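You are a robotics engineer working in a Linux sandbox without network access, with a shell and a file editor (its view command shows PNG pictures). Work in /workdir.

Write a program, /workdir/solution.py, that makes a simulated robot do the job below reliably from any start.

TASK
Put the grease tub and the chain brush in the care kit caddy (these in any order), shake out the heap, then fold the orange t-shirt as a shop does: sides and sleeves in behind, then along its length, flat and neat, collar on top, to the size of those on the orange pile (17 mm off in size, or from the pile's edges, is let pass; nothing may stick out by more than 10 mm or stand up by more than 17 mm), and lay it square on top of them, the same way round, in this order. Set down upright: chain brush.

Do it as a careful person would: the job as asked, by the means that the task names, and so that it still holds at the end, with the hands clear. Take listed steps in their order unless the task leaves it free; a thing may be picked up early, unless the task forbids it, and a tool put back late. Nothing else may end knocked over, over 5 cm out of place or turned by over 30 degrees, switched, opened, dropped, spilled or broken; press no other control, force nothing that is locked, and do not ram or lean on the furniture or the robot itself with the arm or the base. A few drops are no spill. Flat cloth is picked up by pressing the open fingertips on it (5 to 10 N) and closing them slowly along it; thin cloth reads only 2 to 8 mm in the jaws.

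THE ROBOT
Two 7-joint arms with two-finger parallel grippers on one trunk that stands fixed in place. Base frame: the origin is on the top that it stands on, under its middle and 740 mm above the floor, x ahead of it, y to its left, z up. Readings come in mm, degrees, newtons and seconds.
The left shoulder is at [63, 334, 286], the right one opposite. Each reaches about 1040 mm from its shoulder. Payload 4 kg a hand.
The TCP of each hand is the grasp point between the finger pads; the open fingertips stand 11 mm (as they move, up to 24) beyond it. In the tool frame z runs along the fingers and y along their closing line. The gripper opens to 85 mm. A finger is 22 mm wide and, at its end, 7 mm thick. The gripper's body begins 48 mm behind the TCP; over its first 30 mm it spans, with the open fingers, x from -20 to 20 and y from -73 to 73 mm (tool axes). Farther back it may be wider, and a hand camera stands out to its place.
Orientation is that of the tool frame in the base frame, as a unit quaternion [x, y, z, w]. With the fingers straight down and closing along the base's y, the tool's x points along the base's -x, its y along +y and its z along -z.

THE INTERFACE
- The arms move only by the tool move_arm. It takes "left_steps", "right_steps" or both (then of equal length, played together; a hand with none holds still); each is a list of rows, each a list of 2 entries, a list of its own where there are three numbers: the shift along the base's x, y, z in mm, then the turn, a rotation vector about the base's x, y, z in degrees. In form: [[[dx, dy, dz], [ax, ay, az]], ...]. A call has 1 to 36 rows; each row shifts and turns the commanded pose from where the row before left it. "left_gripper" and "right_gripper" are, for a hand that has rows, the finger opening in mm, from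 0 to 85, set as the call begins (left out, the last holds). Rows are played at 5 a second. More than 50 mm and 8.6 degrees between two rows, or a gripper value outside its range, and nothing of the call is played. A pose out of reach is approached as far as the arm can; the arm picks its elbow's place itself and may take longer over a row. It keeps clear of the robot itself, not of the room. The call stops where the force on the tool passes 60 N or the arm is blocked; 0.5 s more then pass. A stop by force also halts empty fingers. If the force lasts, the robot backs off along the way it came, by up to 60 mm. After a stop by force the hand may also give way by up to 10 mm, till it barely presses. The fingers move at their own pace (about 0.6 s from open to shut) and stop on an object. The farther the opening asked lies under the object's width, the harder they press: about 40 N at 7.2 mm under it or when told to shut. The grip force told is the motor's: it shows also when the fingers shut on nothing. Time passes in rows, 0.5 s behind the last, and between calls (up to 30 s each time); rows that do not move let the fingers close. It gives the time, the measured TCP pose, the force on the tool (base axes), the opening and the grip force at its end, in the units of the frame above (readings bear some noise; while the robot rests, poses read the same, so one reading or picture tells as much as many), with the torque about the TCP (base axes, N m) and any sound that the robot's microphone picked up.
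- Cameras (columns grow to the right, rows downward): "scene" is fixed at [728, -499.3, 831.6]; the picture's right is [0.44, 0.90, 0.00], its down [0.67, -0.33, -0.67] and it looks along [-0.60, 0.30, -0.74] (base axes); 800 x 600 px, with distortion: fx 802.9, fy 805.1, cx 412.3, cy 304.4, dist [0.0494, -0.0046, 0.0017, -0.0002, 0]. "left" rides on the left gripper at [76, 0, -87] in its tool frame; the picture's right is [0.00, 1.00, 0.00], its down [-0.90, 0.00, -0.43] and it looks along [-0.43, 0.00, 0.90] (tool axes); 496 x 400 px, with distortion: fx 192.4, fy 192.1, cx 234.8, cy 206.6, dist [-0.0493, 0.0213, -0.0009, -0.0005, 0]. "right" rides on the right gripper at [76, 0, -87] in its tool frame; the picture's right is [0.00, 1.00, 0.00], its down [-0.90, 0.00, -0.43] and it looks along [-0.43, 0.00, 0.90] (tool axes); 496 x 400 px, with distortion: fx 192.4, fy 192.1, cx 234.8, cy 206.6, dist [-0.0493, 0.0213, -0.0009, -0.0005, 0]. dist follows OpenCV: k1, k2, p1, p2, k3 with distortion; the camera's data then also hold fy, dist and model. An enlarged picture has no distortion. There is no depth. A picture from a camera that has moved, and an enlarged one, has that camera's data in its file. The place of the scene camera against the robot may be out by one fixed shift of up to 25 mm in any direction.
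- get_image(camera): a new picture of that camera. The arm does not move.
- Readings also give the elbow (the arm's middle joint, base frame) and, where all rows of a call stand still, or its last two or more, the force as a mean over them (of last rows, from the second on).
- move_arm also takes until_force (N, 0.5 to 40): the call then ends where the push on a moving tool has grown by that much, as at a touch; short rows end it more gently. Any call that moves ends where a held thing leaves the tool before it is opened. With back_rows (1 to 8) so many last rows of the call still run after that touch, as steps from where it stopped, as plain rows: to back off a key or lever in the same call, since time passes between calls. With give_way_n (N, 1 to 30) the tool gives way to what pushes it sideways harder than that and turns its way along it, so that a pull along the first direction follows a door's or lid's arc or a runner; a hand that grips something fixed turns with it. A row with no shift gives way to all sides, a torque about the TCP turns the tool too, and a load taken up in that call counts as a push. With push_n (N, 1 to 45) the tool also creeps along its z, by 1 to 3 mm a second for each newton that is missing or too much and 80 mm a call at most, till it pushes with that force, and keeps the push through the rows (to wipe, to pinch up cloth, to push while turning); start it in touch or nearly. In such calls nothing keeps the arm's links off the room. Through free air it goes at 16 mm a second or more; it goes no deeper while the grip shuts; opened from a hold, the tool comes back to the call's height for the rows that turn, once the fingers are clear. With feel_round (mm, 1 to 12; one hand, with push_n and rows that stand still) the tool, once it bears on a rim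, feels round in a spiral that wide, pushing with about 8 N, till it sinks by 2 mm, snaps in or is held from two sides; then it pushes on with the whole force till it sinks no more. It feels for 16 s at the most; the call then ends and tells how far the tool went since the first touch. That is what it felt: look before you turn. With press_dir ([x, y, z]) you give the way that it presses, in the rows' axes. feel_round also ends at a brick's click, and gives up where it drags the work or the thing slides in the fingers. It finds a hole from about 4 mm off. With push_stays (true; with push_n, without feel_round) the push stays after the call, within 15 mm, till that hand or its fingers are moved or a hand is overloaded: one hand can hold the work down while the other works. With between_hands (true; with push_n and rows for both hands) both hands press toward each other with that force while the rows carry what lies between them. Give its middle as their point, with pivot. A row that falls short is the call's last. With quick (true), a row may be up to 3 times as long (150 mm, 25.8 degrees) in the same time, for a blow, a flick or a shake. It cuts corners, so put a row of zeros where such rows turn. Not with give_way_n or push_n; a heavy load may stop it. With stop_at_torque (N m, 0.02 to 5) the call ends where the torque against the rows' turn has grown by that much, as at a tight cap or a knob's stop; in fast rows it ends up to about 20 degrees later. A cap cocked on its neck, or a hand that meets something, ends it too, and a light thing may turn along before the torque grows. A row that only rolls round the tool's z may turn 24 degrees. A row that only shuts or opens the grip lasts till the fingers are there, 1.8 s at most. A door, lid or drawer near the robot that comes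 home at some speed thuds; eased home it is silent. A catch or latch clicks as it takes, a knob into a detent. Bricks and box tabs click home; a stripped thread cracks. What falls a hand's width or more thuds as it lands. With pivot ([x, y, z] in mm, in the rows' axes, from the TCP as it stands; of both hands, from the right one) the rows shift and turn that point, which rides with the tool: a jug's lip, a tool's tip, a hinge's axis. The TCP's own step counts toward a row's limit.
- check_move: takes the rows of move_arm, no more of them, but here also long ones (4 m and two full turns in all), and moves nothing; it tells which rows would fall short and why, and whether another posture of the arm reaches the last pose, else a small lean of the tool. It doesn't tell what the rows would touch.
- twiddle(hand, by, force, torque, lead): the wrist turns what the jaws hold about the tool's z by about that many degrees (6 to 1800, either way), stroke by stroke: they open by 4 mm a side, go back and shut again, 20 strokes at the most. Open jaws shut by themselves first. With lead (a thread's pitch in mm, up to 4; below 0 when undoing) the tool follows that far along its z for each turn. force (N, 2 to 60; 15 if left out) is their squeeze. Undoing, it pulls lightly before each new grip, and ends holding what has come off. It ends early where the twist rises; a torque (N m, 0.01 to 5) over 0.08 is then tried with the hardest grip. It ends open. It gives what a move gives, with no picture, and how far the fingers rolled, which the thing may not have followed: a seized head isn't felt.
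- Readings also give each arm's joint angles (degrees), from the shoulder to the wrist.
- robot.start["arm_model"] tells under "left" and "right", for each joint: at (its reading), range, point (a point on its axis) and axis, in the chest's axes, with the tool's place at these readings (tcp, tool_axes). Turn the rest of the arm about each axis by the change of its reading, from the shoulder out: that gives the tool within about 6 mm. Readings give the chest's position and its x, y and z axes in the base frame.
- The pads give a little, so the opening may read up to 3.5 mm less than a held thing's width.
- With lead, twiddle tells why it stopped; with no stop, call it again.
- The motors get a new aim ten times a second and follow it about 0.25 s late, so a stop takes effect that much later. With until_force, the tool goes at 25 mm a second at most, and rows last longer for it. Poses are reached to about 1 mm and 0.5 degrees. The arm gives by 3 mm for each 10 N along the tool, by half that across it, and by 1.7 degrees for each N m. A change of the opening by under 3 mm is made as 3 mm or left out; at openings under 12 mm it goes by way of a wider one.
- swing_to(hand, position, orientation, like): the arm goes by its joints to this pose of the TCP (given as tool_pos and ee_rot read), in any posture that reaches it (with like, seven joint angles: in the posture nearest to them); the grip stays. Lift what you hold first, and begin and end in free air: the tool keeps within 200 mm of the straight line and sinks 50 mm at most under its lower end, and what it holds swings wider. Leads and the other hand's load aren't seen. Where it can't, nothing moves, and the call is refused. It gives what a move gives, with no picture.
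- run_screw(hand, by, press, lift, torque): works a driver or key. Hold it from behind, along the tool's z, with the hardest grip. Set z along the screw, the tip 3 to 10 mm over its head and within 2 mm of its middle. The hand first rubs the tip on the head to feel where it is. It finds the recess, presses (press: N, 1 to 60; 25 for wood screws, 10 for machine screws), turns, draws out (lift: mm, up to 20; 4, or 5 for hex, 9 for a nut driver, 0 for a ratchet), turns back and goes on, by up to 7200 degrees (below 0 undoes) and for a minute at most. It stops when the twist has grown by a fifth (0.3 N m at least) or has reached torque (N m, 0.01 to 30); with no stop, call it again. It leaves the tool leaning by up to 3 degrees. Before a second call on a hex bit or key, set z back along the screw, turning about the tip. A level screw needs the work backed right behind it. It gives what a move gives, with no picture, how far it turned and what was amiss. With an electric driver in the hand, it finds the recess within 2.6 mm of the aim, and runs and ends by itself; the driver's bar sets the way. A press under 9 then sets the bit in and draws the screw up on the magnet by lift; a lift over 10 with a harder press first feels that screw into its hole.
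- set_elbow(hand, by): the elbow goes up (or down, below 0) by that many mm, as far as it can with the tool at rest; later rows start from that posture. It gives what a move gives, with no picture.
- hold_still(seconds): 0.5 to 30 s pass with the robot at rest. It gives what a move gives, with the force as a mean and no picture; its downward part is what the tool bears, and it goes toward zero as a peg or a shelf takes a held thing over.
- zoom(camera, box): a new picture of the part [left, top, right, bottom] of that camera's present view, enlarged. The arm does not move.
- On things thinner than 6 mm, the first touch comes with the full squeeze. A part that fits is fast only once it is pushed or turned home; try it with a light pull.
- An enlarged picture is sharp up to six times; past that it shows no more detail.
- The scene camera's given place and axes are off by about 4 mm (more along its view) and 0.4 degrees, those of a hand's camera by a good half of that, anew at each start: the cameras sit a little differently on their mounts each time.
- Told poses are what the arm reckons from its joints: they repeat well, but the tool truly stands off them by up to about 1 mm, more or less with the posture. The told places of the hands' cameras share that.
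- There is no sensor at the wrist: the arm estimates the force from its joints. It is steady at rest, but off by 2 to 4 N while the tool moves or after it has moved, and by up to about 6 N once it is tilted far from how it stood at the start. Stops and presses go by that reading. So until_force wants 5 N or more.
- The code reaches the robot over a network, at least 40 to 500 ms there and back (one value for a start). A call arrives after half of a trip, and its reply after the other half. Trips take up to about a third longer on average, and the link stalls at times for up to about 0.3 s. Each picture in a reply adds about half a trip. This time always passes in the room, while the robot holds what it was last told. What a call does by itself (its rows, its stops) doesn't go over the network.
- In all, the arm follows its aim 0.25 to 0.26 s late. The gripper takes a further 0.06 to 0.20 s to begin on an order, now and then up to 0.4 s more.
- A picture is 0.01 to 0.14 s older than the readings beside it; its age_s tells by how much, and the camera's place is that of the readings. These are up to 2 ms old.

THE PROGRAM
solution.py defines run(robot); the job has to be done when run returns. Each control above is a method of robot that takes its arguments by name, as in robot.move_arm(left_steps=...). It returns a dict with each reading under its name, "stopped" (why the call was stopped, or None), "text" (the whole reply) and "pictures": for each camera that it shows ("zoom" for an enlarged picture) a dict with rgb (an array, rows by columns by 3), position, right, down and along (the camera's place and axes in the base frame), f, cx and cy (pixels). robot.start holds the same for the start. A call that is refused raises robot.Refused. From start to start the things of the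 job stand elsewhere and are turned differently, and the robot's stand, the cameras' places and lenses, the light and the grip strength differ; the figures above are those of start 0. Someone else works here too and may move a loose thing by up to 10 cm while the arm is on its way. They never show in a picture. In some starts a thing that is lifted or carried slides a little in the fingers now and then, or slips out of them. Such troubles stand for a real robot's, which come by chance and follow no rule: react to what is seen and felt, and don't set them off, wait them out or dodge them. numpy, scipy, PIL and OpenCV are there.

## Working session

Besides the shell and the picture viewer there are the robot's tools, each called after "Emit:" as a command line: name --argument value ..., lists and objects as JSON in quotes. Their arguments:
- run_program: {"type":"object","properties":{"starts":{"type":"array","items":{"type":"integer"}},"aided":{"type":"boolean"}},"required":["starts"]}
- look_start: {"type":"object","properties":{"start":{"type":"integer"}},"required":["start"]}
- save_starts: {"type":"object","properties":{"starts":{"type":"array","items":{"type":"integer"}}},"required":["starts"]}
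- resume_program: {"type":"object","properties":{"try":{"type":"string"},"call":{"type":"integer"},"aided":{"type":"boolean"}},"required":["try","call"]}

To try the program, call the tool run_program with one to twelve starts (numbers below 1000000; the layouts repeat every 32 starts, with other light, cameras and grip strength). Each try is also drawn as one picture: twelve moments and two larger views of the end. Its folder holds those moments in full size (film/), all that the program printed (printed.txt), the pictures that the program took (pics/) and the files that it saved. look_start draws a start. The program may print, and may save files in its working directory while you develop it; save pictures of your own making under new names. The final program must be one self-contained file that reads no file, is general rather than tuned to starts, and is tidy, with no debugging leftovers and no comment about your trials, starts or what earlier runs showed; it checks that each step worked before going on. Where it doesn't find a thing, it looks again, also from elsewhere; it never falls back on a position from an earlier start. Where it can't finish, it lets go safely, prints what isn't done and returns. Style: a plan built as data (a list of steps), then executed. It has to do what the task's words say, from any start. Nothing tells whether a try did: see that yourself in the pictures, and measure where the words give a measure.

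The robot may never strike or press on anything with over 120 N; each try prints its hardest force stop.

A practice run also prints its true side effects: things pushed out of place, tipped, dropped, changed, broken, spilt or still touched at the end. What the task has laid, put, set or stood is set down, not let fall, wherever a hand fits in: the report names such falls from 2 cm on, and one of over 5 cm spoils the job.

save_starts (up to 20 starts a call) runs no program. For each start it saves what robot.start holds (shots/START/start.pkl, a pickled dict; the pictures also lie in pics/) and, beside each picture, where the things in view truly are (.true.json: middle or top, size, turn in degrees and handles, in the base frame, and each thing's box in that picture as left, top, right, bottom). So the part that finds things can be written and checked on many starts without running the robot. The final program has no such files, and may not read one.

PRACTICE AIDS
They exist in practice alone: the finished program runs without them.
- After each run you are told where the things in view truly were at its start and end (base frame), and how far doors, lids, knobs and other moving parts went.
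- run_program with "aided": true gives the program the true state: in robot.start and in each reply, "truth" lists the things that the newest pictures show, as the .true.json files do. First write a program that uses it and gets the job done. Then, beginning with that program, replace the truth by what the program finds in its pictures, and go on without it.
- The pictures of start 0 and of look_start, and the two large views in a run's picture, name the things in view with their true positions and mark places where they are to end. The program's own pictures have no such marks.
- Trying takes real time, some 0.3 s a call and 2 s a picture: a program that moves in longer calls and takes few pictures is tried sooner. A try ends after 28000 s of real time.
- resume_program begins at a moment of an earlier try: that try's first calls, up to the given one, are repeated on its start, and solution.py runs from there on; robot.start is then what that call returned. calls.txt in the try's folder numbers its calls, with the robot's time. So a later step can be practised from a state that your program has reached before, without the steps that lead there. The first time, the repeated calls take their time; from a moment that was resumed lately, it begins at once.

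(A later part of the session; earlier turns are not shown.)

Emit:
run_program --starts '[1,11,19,0,5,12,4,8,23,13,16,21]' --aided true

```text
start 1: the program ran to its end; ended at 430 s after 218 calls; force stops 0; side effects: none; picture: runs/059_start1/film.png
truly, at the start (base frame, mm): grease tub middle [354.0, -359.0, 19.0], turned -55.0 degrees; care kit caddy top [375.0, -542.0, 4.0], turned -45.0 degrees; chain brush middle [296.0, -424.0, 18.0], turned -60.0 degrees; orange t-shirt middle [402.0, -88.0, 22.0], its own corners (two of the hem, then the upper outer ends) [[354.0, -59.0, 3.0], [409.0, -89.0, 2.0], [368.0, -150.0, 1.0], [473.0, 12.0, 2.0]], the middle of its top edge [457.0, -107.0, 2.0], 22% lying open; care kit caddy middle [405.0, -511.0, 11.0], turned -45.0 degrees; oil bottle middle [391.0, -320.0, 44.0], turned -45.0 degrees; bottle cap middle [248.0, -463.0, 10.0], turned -45.0 degrees; wash bottle middle [435.0, -276.0, 49.0], turned -45.0 degrees; bottle cap middle [214.0, -497.0, 10.0], turned -45.0 degrees; yellow polishing cloth middle [588.0, -296.0, 16.0], its own corners [[612.0, -311.0, 1.0], [546.0, -372.0, 1.0], [654.0, -355.0, 48.0], [689.0, -218.0, 1.0]], 27% lying open
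truly, at the end (base frame, mm): grease tub middle [354.0, -359.0, 19.0], turned -55.0 degrees; care kit caddy top [375.0, -542.0, 4.0], turned -45.0 degrees; chain brush middle [296.0, -424.0, 18.0], turned -60.0 degrees; orange t-shirt middle [-180.0, 54.0, 69.0], its own corners (two of the hem, then the upper outer ends) [[-108.0, 110.0, 69.0], [-48.0, -5.0, 2.0], [-165.0, 49.0, 67.0], [-255.0, 64.0, 71.0]], the middle of its top edge [-120.0, 87.0, 83.0], 30% lying open; folded orange t-shirt middle [-188.0, 80.0, 52.0], turned -54.0 degrees; folded orange t-shirt middle [-174.0, 80.0, 31.0], turned -53.0 degrees; folded orange t-shirt middle [-182.0, 79.0, 10.0], turned -55.0 degrees; wash bottle middle [435.0, -276.0, 49.0], turned -45.0 degrees; oil bottle middle [393.0, -323.0, 44.0], turned -45.0 degrees

start 11: the program ran to its end; ended at 428 s after 222 calls; force stops 0; side effects: none; picture: runs/059_start11/film.png
truly, at the start (base frame, mm): grease tub middle [276.0, -302.0, 19.0], turned -38.0 degrees; care kit caddy top [304.0, -471.0, 4.0], turned -45.0 degrees; chain brush middle [229.0, -352.0, 18.0], turned -41.0 degrees; orange t-shirt middle [322.0, 13.0, 22.0], its own corners (two of the hem, then the upper outer ends) [[267.0, 25.0, 3.0], [329.0, 16.0, 2.0], [311.0, -56.0, 1.0], [356.0, 132.0, 2.0]], the middle of its top edge [380.0, 14.0, 2.0], 22% lying open; wash bottle middle [364.0, -206.0, 49.0], turned -45.0 degrees; oil bottle middle [320.0, -250.0, 44.0], turned -45.0 degrees; care kit caddy middle [335.0, -440.0, 11.0], turned -45.0 degrees; yellow polishing cloth middle [517.0, -225.0, 16.0], its own corners [[541.0, -240.0, 1.0], [476.0, -301.0, 1.0], [583.0, -285.0, 48.0], [618.0, -147.0, 1.0]],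 27% lying open; bottle cap middle [178.0, -392.0, 10.0], turned -45.0 degrees; bottle cap middle [144.0, -426.0, 10.0], turned -45.0 degrees
truly, at the end (base frame, mm): grease tub middle [276.0, -302.0, 19.0], turned -38.0 degrees; care kit caddy top [304.0, -471.0, 4.0], turned -45.0 degrees; chain brush middle [229.0, -352.0, 18.0], turned -41.0 degrees; orange t-shirt middle [-183.0, 207.0, 74.0], its own corners (two of the hem, then the upper outer ends) [[-137.0, 264.0, 64.0], [-99.0, 176.0, 66.0], [-150.0, 228.0, 67.0], [-110.0, 198.0, 71.0]], the middle of its top edge [-77.0, 280.0, 53.0], 30% lying open; folded orange t-shirt middle [-175.0, 207.0, 52.0], turned -58.0 degrees; folded orange t-shirt middle [-162.0, 206.0, 31.0], turned -57.0 degrees; folded orange t-shirt middle [-172.0, 209.0, 10.0], turned -60.0 degrees; wash bottle middle [364.0, -206.0, 49.0], turned -45.0 degrees; oil bottle middle [321.0, -250.0, 44.0], turned -45.0 degrees

start 19: the program ran to its end; ended at 431 s after 232 calls; force stops 0; side effects: none; picture: runs/059_start19/film.png
truly, at the start (base frame, mm): grease tub middle [277.0, -288.0, 19.0], turned -160.0 degrees; care kit caddy top [304.0, -471.0, 4.0], turned -45.0 degrees; chain brush middle [233.0, -349.0, 18.0], turned -53.0 degrees; orange t-shirt middle [389.0, -5.0, 22.0], its own corners (two of the hem, then the upper outer ends) [[333.0, 2.0, 3.0], [395.0, -2.0, 2.0], [384.0, -75.0, 1.0], [411.0, 116.0, 2.0]], the middle of its top edge [446.0, 2.0, 2.0], 22% lying open; care kit caddy middle [334.0, -441.0, 11.0], turned -45.0 degrees; yellow polishing cloth middle [517.0, -226.0, 16.0], its own corners [[541.0, -240.0, 1.0], [475.0, -301.0, 1.0], [583.0, -285.0, 48.0],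 [618.0, -148.0, 1.0]], 27% lying open; wash bottle middle [364.0, -206.0, 49.0], turned -45.0 degrees; oil bottle middle [320.0, -250.0, 44.0], turned -45.0 degrees; bottle cap middle [177.0, -392.0, 10.0], turned -45.0 degrees; bottle cap middle [144.0, -426.0, 10.0], turned -45.0 degrees
truly, at the end (base frame, mm): grease tub middle [277.0, -288.0, 19.0], turned -160.0 degrees; care kit caddy top [304.0, -471.0, 4.0], turned -45.0 degrees; chain brush middle [233.0, -349.0, 18.0], turned -53.0 degrees; orange t-shirt middle [-187.0, 168.0, 77.0], its own corners (two of the hem, then the upper outer ends) [[-143.0, 157.0, 66.0], [-135.0, 214.0, 72.0], [-169.0, 171.0, 71.0], [-163.0, 184.0, 91.0]], the middle of its top edge [-115.0, 291.0, 67.0], 27% lying open; folded orange t-shirt middle [-188.0, 192.0, 52.0], turned -33.0 degrees; folded orange t-shirt middle [-183.0, 204.0, 31.0], turned -32.0 degrees; folded orange t-shirt middle [-191.0, 203.0, 10.0], turned -34.0 degrees; wash bottle middle [364.0, -206.0, 49.0], turned -45.0 degrees; oil bottle middle [321.0, -250.0, 44.0], turned -45.0 degrees

start 0: the program ran to its end; ended at 298 s after 142 calls; force stops 0; side effects: club tee is still touched; picture: runs/059_start0/film.png
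truly, at the start (base frame, mm): grease tub middle [244.0, -254.0, 19.0], turned -53.0 degrees; care kit caddy top [268.0, -436.0, 4.0], turned -45.0 degrees; chain brush middle [182.0, -317.0, 18.0], turned -50.0 degrees; orange t-shirt middle [267.0, 55.0, 22.0], its own corners (two of the hem, then the upper outer ends) [[224.0, 89.0, 3.0], [274.0, 54.0, 2.0], [227.0, -3.0, 1.0], [350.0, 146.0, 2.0]], the middle of its top edge [320.0, 30.0, 2.0], 22% lying open; yellow polishing cloth middle [482.0, -190.0, 16.0], its own corners [[506.0, -205.0, 1.0], [440.0, -266.0, 1.0], [548.0, -249.0, 48.0], [583.0, -112.0, 1.0]], 27% lying open; care kit caddy middle [299.0, -405.0, 11.0], turned -45.0 degrees; wash bottle middle [329.0, -170.0, 49.0], turned -45.0 degrees; oil bottle middle [285.0, -214.0, 44.0], turned -45.0 degrees; bottle cap middle [142.0, -357.0, 10.0], turned -45.0 degrees; bottle cap middle [108.0, -391.0, 10.0], turned -45.0 degrees
truly, at the end (base frame, mm): grease tub middle [244.0, -254.0, 19.0], turned -53.0 degrees; care kit caddy top [268.0, -436.0, 4.0], turned -45.0 degrees; chain brush middle [182.0, -317.0, 18.0], turned -50.0 degrees; orange t-shirt middle [260.0, 63.0, 140.0], its own corners (two of the hem, then the upper outer ends) [[267.0, -9.0, 43.0], [254.0, 65.0, 254.0], [274.0, 9.0, 196.0], [249.0, 16.0, 62.0]], the middle of its top edge [319.0, 39.0, 233.0], 13% lying open; wash bottle middle [329.0, -170.0, 49.0], turned -45.0 degrees; oil bottle middle [285.0, -214.0, 44.0], turned -45.0 degrees; yellow polishing cloth middle [482.0, -190.0, 16.0], its own corners [[506.0, -205.0, 1.0], [440.0, -266.0, 1.0], [548.0, -249.0, 48.0], [583.0, -112.0, 1.0]], 27% lying open; bottle cap middle [142.0, -357.0, 10.0], turned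 -45.0 degrees
TROUBLE lift the folded shirt the cloth has slipped from the fingers

start 5: the program ran to its end; ended at 402 s after 223 calls; force stops 0; side effects: none; picture: runs/059_start5/film.png
truly, at the start (base frame, mm): grease tub middle [275.0, -295.0, 19.0], turned -45.0 degrees; care kit caddy top [304.0, -471.0, 4.0], turned -45.0 degrees; chain brush middle [236.0, -365.0, 18.0], turned -43.0 degrees; orange t-shirt middle [350.0, 29.0, 22.0], its own corners (two of the hem, then the upper outer ends) [[310.0, 68.0, 3.0], [357.0, 27.0, 2.0], [304.0, -24.0, 1.0], [442.0, 111.0, 1.0]], the middle of its top edge [400.0, -1.0, 2.0], 22% lying open; care kit caddy middle [335.0, -440.0, 11.0], turned -45.0 degrees; wash bottle middle [364.0, -206.0, 49.0], turned -45.0 degrees; oil bottle middle [320.0, -250.0, 44.0], turned -45.0 degrees; bottle cap middle [178.0, -392.0, 10.0], turned -45.0 degrees; yellow polishing cloth middle [517.0, -225.0, 16.0], its own corners [[541.0, -240.0, 1.0], [476.0, -301.0, 1.0], [583.0, -285.0, 48.0], [618.0, -147.0, 1.0]], 27% lying open; bottle cap middle [144.0, -426.0, 10.0], turned -45.0 degrees
truly, at the end (base frame, mm): grease tub middle [275.0, -295.0, 19.0], turned -45.0 degrees; care kit caddy top [304.0, -471.0, 4.0], turned -45.0 degrees; chain brush middle [236.0, -365.0, 18.0], turned -43.0 degrees; orange t-shirt middle [-238.0, 100.0, 77.0], its own corners (two of the hem, then the upper outer ends) [[-221.0, 173.0, 68.0], [-303.0, 131.0, 75.0], [-154.0, 72.0, 63.0], [-272.0, 108.0, 63.0]], the middle of its top edge [-135.0, 143.0, 90.0], 27% lying open; folded orange t-shirt middle [-208.0, 110.0, 52.0], turned -43.0 degrees; folded orange t-shirt middle [-200.0, 120.0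, 31.0], turned -42.0 degrees; folded orange t-shirt middle [-207.0, 118.0, 10.0], turned -44.0 degrees; wash bottle middle [364.0, -206.0, 49.0], turned -45.0 degrees; oil bottle middle [320.0, -250.0, 44.0], turned -45.0 degrees

start 12: the program ran to its end; ended at 185 s after 75 calls; force stops 0; side effects: none; picture: runs/059_start12/film.png
truly, at the start (base frame, mm): grease tub middle [276.0, -290.0, 19.0], turned 44.0 degrees; care kit caddy top [304.0, -471.0, 4.0], turned -45.0 degrees; chain brush middle [211.0, -325.0, 18.0], turned -40.0 degrees; orange t-shirt middle [382.0, -18.0, 22.0], its own corners (two of the hem, then the upper outer ends) [[327.0, -9.0, 3.0], [388.0, -15.0, 2.0], [374.0, -88.0, 1.0], [410.0, 102.0, 2.0]], the middle of its top edge [439.0, -15.0, 2.0], 22% lying open; care kit caddy middle [335.0, -440.0, 11.0], turned -45.0 degrees; oil bottle middle [320.0, -250.0, 44.0], turned -45.0 degrees; wash bottle middle [364.0, -206.0, 49.0], turned -45.0 degrees; bottle cap middle [178.0, -392.0, 10.0], turned -45.0 degrees; yellow polishing cloth middle [517.0, -225.0, 16.0], its own corners [[541.0, -240.0, 1.0], [476.0, -301.0, 1.0], [583.0, -285.0, 48.0], [618.0, -147.0, 1.0]], 27% lying open; bottle cap middle [144.0, -426.0, 10.0], turned -45.0 degrees
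truly, at the end (base frame, mm): grease tub middle [276.0, -290.0, 19.0], turned 44.0 degrees; care kit caddy top [304.0, -471.0, 4.0], turned -45.0 degrees; chain brush middle [211.0, -325.0, 18.0], turned -40.0 degrees; orange t-shirt middle [271.0, 21.0, 6.0], its own corners (two of the hem, then the upper outer ends) [[115.0, 194.0, 11.0], [278.0, 269.0, 11.0], [501.0, 24.0, 7.0], [331.0, -90.0, 7.0]], the middle of its top edge [333.0, -169.0, 2.0], 75% lying open; wash bottle middle [364.0, -206.0, 49.0], turned -45.0 degrees; oil bottle middle [320.0, -250.0, 44.0], turned -45.0 degrees; yellow polishing cloth middle [517.0, -225.0, 16.0], its own corners [[541.0, -240.0, 1.0], [476.0, -301.0, 1.0], [583.0, -285.0, 48.0], [618.0, -147.0, 1.0]], 27% lying open; care kit caddy middle [335.0, -440.0, 11.0], turned -45.0 degrees; bottle cap middle [178.0, -392.0, 10.0], turned -45.0 degrees; folded orange t-shirt middle [-183.0, 171.0, 52.0], turned -59.0 degrees; folded orange t-shirt middle [-170.0, 171.0, 31.0], turned -58.0 degrees; bottle cap middle [144.0, -426.0, 10.0], turned -45.0 degrees; folded orange t-shirt middle [-180.0, 173.0, 10.0], turned -60.0 degrees
TROUBLE fold the first side in stopped in row 8 (left hand): the arm was blocked (upper arm on something outside); the commanded pose is now the measured one

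start 4: the program ran to its end; ended at 388 s after 210 calls; force stops 0; side effects: none; picture: runs/059_start4/film.png
truly, at the start (base frame, mm): grease tub middle [284.0, -301.0, 19.0], turned -38.0 degrees; care kit caddy top [304.0, -471.0, 4.0], turned -45.0 degrees; chain brush middle [210.0, -347.0, 18.0], turned -47.0 degrees; orange t-shirt middle [338.0, 0.0, 22.0], its own corners (two of the hem, then the upper outer ends) [[293.0, 32.0, 3.0], [346.0, 0.0, 2.0], [302.0, -59.0, 1.0], [416.0, 96.0, 2.0]], the middle of its top edge [392.0, -21.0, 2.0], 22% lying open; care kit caddy middle [334.0, -441.0, 11.0], turned -45.0 degrees; wash bottle middle [364.0, -206.0, 49.0], turned -45.0 degrees; yellow polishing cloth middle [517.0, -226.0, 16.0], its own corners [[541.0, -240.0, 1.0], [475.0, -301.0, 1.0], [583.0, -285.0, 48.0], [618.0, -148.0, 1.0]], 27% lying open; oil bottle middle [320.0, -250.0, 44.0], turned -45.0 degrees
truly, at the end (base frame, mm): grease tub middle [284.0, -301.0, 19.0], turned -38.0 degrees; care kit caddy top [304.0, -471.0, 4.0], turned -45.0 degrees; chain brush middle [210.0, -347.0, 18.0], turned -47.0 degrees; orange t-shirt middle [-246.0, 108.0, 75.0], its own corners (two of the hem, then the upper outer ends) [[-219.0, 176.0, 73.0], [-170.0, 135.0, 74.0], [-255.0, 147.0, 74.0], [-194.0, 108.0, 81.0]], the middle of its top edge [-152.0, 190.0, 65.0], 28% lying open; folded orange t-shirt middle [-232.0, 121.0, 52.0], turned -43.0 degrees; folded orange t-shirt middle [-224.0, 130.0, 31.0], turned -42.0 degrees; folded orange t-shirt middle [-231.0, 128.0, 10.0], turned -44.0 degrees; wash bottle middle [364.0, -206.0, 49.0], turned -45.0 degrees; oil bottle middle [320.0, -250.0, 44.0],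 turned -45.0 degrees

start 8: the program ran to its end; ended at 428 s after 224 calls; force stops 0; side effects: none; picture: runs/059_start8/film.png
truly, at the start (base frame, mm): grease tub middle [302.0, -320.0, 19.0], turned -44.0 degrees; care kit caddy top [339.0, -507.0, 4.0], turned -45.0 degrees; chain brush middle [260.0, -393.0, 18.0], turned -39.0 degrees; orange t-shirt middle [348.0, -29.0, 22.0], its own corners (two of the hem, then the upper outer ends) [[299.0, -3.0, 3.0], [355.0, -29.0, 2.0], [319.0, -93.0, 1.0], [412.0, 76.0, 2.0]], the middle of its top edge [404.0, -44.0, 2.0], 22% lying open; care kit caddy middle [370.0, -476.0, 11.0], turned -45.0 degrees; oil bottle middle [356.0, -285.0, 44.0], turned -45.0 degrees; yellow polishing cloth middle [553.0, -261.0, 16.0], its own corners [[576.0, -275.0, 1.0], [511.0, -337.0, 1.0], [618.0, -320.0, 48.0], [653.0, -183.0, 1.0]], 27% lying open; wash bottle middle [400.0, -241.0, 49.0], turned -45.0 degrees; bottle cap middle [213.0, -428.0, 10.0], turned -45.0 degrees; bottle cap middle [179.0, -462.0, 10.0], turned -45.0 degrees
truly, at the end (base frame, mm): grease tub middle [302.0, -320.0, 19.0], turned -44.0 degrees; care kit caddy top [339.0, -507.0, 4.0], turned -45.0 degrees; chain brush middle [260.0, -393.0, 18.0], turned -39.0 degrees; orange t-shirt middle [-218.0, 91.0, 75.0], its own corners (two of the hem, then the upper outer ends) [[-179.0, 8.0, 50.0], [-151.0, 96.0, 64.0], [-221.0, 114.0, 66.0], [-208.0, 102.0, 70.0]], the middle of its top edge [-90.0, 148.0, 64.0], 29% lying open; folded orange t-shirt middle [-184.0, 122.0, 52.0], turned -71.0 degrees; folded orange t-shirt middle [-182.0, 124.0, 31.0], turned -69.0 degrees; folded orange t-shirt middle [-191.0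, 128.0, 10.0], turned -71.0 degrees; wash bottle middle [400.0, -241.0, 49.0], turned -45.0 degrees; oil bottle middle [356.0, -285.0, 44.0], turned -45.0 degrees

start 23: the program ran to its end; ended at 378 s after 205 calls; force stops 0; side effects: none; picture: runs/059_start23/film.png
truly, at the start (base frame, mm): grease tub middle [269.0, -286.0, 19.0], turned -53.0 degrees; care kit caddy top [304.0, -471.0, 4.0], turned -45.0 degrees; chain brush middle [217.0, -342.0, 18.0], turned -44.0 degrees; orange t-shirt middle [341.0, 7.0, 22.0], its own corners (two of the hem, then the upper outer ends) [[288.0, 24.0, 3.0], [348.0, 8.0, 2.0], [323.0, -61.0, 1.0], [387.0, 121.0, 2.0]], the middle of its top edge [398.0, 1.0, 2.0], 22% lying open; yellow polishing cloth middle [517.0, -226.0, 16.0], its own corners [[541.0, -240.0, 1.0], [475.0, -301.0, 1.0], [583.0, -285.0, 48.0], [618.0, -148.0, 1.0]], 27% lying open; wash bottle middle [364.0, -206.0, 49.0], turned -45.0 degrees; care kit caddy middle [334.0, -441.0, 11.0], turned -45.0 degrees; oil bottle middle [320.0, -250.0, 44.0], turned -45.0 degrees
truly, at the end (base frame, mm): grease tub middle [269.0, -286.0, 19.0], turned -53.0 degrees; care kit caddy top [304.0, -471.0, 4.0], turned -45.0 degrees; chain brush middle [217.0, -342.0, 18.0], turned -44.0 degrees; orange t-shirt middle [-186.0, 107.0, 72.0], its own corners (two of the hem, then the upper outer ends) [[-100.0, 185.0, 64.0], [-65.0, 146.0, 46.0], [-225.0, 116.0, 71.0], [-166.0, 90.0, 73.0]], the middle of its top edge [-159.0, 144.0, 84.0], 27% lying open; folded orange t-shirt middle [-210.0, 105.0, 52.0], turned -45.0 degrees; folded orange t-shirt middle [-200.0, 113.0, 31.0], turned -44.0 degrees; folded orange t-shirt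 middle [-208.0, 110.0, 10.0], turned -47.0 degrees; wash bottle middle [364.0, -206.0, 49.0], turned -45.0 degrees; oil bottle middle [321.0, -252.0, 44.0], turned -45.0 degrees

start 13: the program ran to its end; ended at 449 s after 229 calls; force stops 0; side effects: none; picture: runs/059_start13/film.png
truly, at the start (base frame, mm): grease tub middle [274.0, -300.0, 19.0], turned -55.0 degrees; care kit caddy top [304.0, -471.0, 4.0], turned -45.0 degrees; chain brush middle [239.0, -363.0, 18.0], turned -43.0 degrees; orange t-shirt middle [337.0, 16.0, 22.0], its own corners (two of the hem, then the upper outer ends) [[290.0, 47.0, 3.0], [344.0, 16.0, 2.0], [301.0, -44.0, 1.0], [411.0, 115.0, 2.0]], the middle of its top edge [391.0, -4.0, 2.0], 22% lying open; wash bottle middle [364.0, -206.0, 49.0], turned -45.0 degrees; care kit caddy middle [335.0, -440.0, 11.0], turned -45.0 degrees; yellow polishing cloth middle [517.0, -225.0, 16.0], its own corners [[541.0, -240.0, 1.0], [476.0, -301.0, 1.0], [583.0, -285.0, 48.0], [618.0, -147.0, 1.0]], 27% lying open; oil bottle middle [320.0, -250.0, 44.0], turned -45.0 degrees
truly, at the end (base frame, mm): grease tub middle [274.0, -300.0, 19.0], turned -55.0 degrees; care kit caddy top [304.0, -471.0, 4.0], turned -45.0 degrees; chain brush middle [239.0, -363.0, 18.0], turned -43.0 degrees; orange t-shirt middle [-239.0, 136.0, 77.0], its own corners (two of the hem, then the upper outer ends) [[-203.0, 70.0, 66.0], [-178.0, 152.0, 64.0], [-241.0, 150.0, 75.0], [-235.0, 169.0, 85.0]], the middle of its top edge [-119.0, 194.0, 66.0], 27% lying open; folded orange t-shirt middle [-225.0, 162.0, 52.0], turned -59.0 degrees; folded orange t-shirt middle [-212.0, 162.0, 31.0], turned -58.0 degrees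; folded orange t-shirt middle [-222.0, 164.0, 10.0], turned -61.0 degrees; wash bottle middle [364.0, -206.0, 49.0], turned -45.0 degrees; oil bottle middle [322.0, -251.0, 44.0], turned -45.0 degrees

start 16: the program ran to its end; ended at 291 s after 145 calls; force stops 0; side effects: club tee is still touched; picture: runs/059_start16/film.png
truly, at the start (base frame, mm): grease tub middle [251.0, -258.0, 19.0], turned -53.0 degrees; care kit caddy top [268.0, -436.0, 4.0], turned -45.0 degrees; chain brush middle [195.0, -305.0, 18.0], turned -58.0 degrees; orange t-shirt middle [290.0, 35.0, 22.0], its own corners (two of the hem, then the upper outer ends) [[249.0, 72.0, 3.0], [297.0, 33.0, 2.0], [247.0, -20.0, 1.0], [378.0, 121.0, 1.0]], the middle of its top edge [341.0, 7.0, 2.0], 22% lying open; care kit caddy middle [299.0, -405.0, 11.0], turned -45.0 degrees; wash bottle middle [329.0, -170.0, 49.0], turned -45.0 degrees; yellow polishing cloth middle [482.0, -190.0, 16.0], its own corners [[506.0, -205.0, 1.0], [440.0, -266.0, 1.0], [548.0, -249.0, 48.0], [583.0, -112.0, 1.0]], 27% lying open; oil bottle middle [285.0, -214.0, 44.0], turned -45.0 degrees; bottle cap middle [142.0, -357.0, 10.0], turned -45.0 degrees
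truly, at the end (base frame, mm): grease tub middle [251.0, -258.0, 19.0], turned -53.0 degrees; care kit caddy top [268.0, -436.0, 4.0], turned -45.0 degrees; chain brush middle [195.0, -305.0, 18.0], turned -58.0 degrees; orange t-shirt middle [271.0, 61.0, 149.0], its own corners (two of the hem, then the upper outer ends) [[312.0, 11.0, 68.0], [269.0, 76.0, 237.0], [286.0, 10.0, 229.0], [278.0, 34.0, 223.0]], the middle of its top edge [327.0, 57.0, 229.0], 14% lying open; wash bottle middle [329.0, -170.0, 49.0], turned -45.0 degrees; oil bottle middle [285.0, -214.0, 44.0], turned -45.0 degrees; yellow polishing cloth middle [482.0, -190.0, 16.0], its own corners [[506.0, -205.0, 1.0], [440.0, -266.0, 1.0], [548.0, -249.0, 48.0], [583.0, -112.0, 1.0]], 27% lying open; bottle cap middle [142.0, -357.0, 10.0], turned -45.0 degrees
TROUBLE lift the folded shirt the cloth has slipped from the fingers

start 21: the program ran to its end; ended at 394 s after 219 calls; force stops 0; side effects: none; picture: runs/059_start21/film.png
truly, at the start (base frame, mm): grease tub middle [274.0, -288.0, 19.0], turned -48.0 degrees; care kit caddy top [304.0, -471.0, 4.0], turned -45.0 degrees; chain brush middle [219.0, -344.0, 18.0], turned -59.0 degrees; orange t-shirt middle [324.0, -4.0, 22.0], its own corners (two of the hem, then the upper outer ends) [[268.0, -5.0, 3.0], [330.0, -1.0, 2.0], [328.0, -74.0, 1.0], [331.0, 118.0, 1.0]], the middle of its top edge [380.0, 9.0, 2.0], 22% lying open; care kit caddy middle [334.0, -441.0, 11.0], turned -45.0 degrees; bottle cap middle [177.0, -392.0, 10.0], turned -45.0 degrees; bottle cap middle [144.0, -426.0, 10.0], turned -45.0 degrees; wash bottle middle [364.0, -206.0, 49.0], turned -45.0 degrees; oil bottle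 middle [320.0, -250.0, 44.0], turned -45.0 degrees; yellow polishing cloth middle [517.0, -226.0, 16.0], its own corners [[541.0, -240.0, 1.0], [475.0, -301.0, 1.0], [583.0, -285.0, 48.0], [618.0, -148.0, 1.0]], 27% lying open
truly, at the end (base frame, mm): grease tub middle [274.0, -288.0, 19.0], turned -48.0 degrees; care kit caddy top [304.0, -471.0, 4.0], turned -45.0 degrees; chain brush middle [219.0, -344.0, 18.0], turned -59.0 degrees; orange t-shirt middle [-250.0, 163.0, 54.0], its own corners (two of the hem, then the upper outer ends) [[-260.0, 227.0, 79.0], [-219.0, 183.0, 48.0], [-137.0, 141.0, 6.0], [-196.0, 220.0, 46.0]], the middle of its top edge [-189.0, 283.0, 45.0], 33% lying open; folded orange t-shirt middle [-229.0, 181.0, 10.0], turned -25.0 degrees; folded orange t-shirt middle [-262.0, 230.0, 24.0], turned -51.0 degrees; wash bottle middle [364.0, -206.0, 49.0], turned -45.0 degrees; folded orange t-shirt middle [-326.0, 282.0, 41.0], turned -74.0 degrees; oil bottle middle [320.0, -250.0, 44.0], turned -45.0 degrees
```

```bash
cd /workdir && ls && ls runs | tail -30 && wc src/*.py
```

```text
big.py
build.sh
col.py
dev.py
edit.py
elb.py
ex.py
ex10.py
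ex11.py
ex12.py
ex13.py
ex14.py
ex15.py
ex16.py
ex17.py
ex18.py
ex19.py
ex2.py
ex20.py
ex21.py
ex22.py
ex23.py
ex24.py
ex25.py
ex26.py
ex27.py
ex28.py
ex3.py
ex4.py
ex5.py
ex6.py
ex7.py
ex8.py
ex9.py
exB_old.py
ex_open.py
ex_unfold.py
exc.py
exlib.py
fake.py
fakeB.py
fin.py
fits.py
fits2.py
fr.py
frs.py
gaps.py
geo.py
go.sh
hang.py
hm.py
hm2.py
ik.py
jumps.py
lays.pkl
lays.py
lf.py
lf2.py
lib.py
lib0.py
log.txt
look.sh
mkstate.py
mont.py
old_h_fold.py
old_i_pile_A.py
old_i_pile_H.py
own.py
pics
pics.py
piles.pkl
piles.py
piles2.py
piles_true.py
pilev.py
pin.py
pk.py
plus.py
pm.py
post.py
pp.py
runs
shots
show.py
sn.py
solution.py
src
src_054
src_055
src_056
src_057
st.py
stages.py
start0
states_.py
t1.py
t2.py
t3.py
t4.py
t5.py
t6.py
t7.py
t8.py
t9.py
tops.py
tr.py
two.sh
v
zs.py
056_start24
056_start27
056_start28
056_start31
056_start7
057_start0
057_start13
057_start16
057_start18
057_start2
057_start20
057_start21
057_start27
057_start3
057_start31
057_start4
057_start9
058_start20
059_start0
059_start1
059_start11
059_start12
059_start13
059_start16
059_start19
059_start21
059_start23
059_start4
059_start5
059_start8
  246  1513 11215 src/a_geometry.py
  265  1709 15730 src/b_arms.py
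  141   717  6169 src/c_vision.py
   93   527  4198 src/d_handling.py
   64   325  2813 src/e_shirt.py
  222  1360 10836 src/f_kit.py
  135   821  6856 src/g_spread.py
  136   903  7463 src/h_fold.py
  142   859  7095 src/i_pile.py
   53   212  2032 src/y_plan.py
   94   794  6801 src/z_dev.py
 1591  9740 81208 total
```

```bash
cd /workdir && for s in 1 11 19 0 5 12 4 8 23 13 16 21; do echo "== $s"; grep -E "fold (left|right)|shoulders|layers|camera error|not done|Trouble|PILE|spare" runs/059_start$s/printed.txt | cut -c1-220 | head -20; done
```

```text
== 1
== 11
== 19
== 0
== 5
== 12
== 4
== 8
== 23
== 13
== 16
== 21
```

```bash
cd /workdir && ls runs/059_start1 runs/059_start1/* | head -60; cat runs/059_start1/printed.txt | cut -c1-200 | head -40
```

```text
runs/059_start1/calls.txt
runs/059_start1/d005_heap.jpg
runs/059_start1/d007_apex.jpg
runs/059_start1/d009_hem.jpg
runs/059_start1/film.png
runs/059_start1/log.txt
runs/059_start1/p001.pkl
runs/059_start1/p002.pkl
runs/059_start1/p003.pkl
runs/059_start1/p004.pkl
runs/059_start1/p005.pkl
runs/059_start1/p006.pkl
runs/059_start1/p007.pkl
runs/059_start1/p008.pkl
runs/059_start1/p009.pkl
runs/059_start1/p010.pkl
runs/059_start1/p011.pkl
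runs/059_start1/p012.pkl
runs/059_start1/p013.pkl
runs/059_start1/p014.pkl
runs/059_start1/p015.pkl
runs/059_start1/p016.pkl
runs/059_start1/p017.pkl
runs/059_start1/p018.pkl
runs/059_start1/p019.pkl
runs/059_start1/p020.pkl
runs/059_start1/p021.pkl
runs/059_start1/p022.pkl
runs/059_start1/p023.pkl
runs/059_start1/p024.pkl
runs/059_start1/p025.pkl
runs/059_start1/p026.pkl
runs/059_start1/p027.pkl
runs/059_start1/p028.pkl
runs/059_start1/p029.pkl
runs/059_start1/p030.pkl
runs/059_start1/p031.pkl
runs/059_start1/p032.pkl
runs/059_start1/p033.pkl
runs/059_start1/p034.pkl
runs/059_start1/p035.pkl
runs/059_start1/p036.pkl
runs/059_start1/p037.pkl
runs/059_start1/p038.pkl
runs/059_start1/p039.pkl
runs/059_start1/p040.pkl
runs/059_start1/p041.pkl
runs/059_start1/p042.pkl
runs/059_start1/p043.pkl
runs/059_start1/p044.pkl
runs/059_start1/p045.pkl
runs/059_start1/p046.pkl
runs/059_start1/printed.txt
runs/059_start1/solution.py
runs/059_start1/states.txt

runs/059_start1:
calls.txt
d005_heap.jpg
d007_apex.jpg
```

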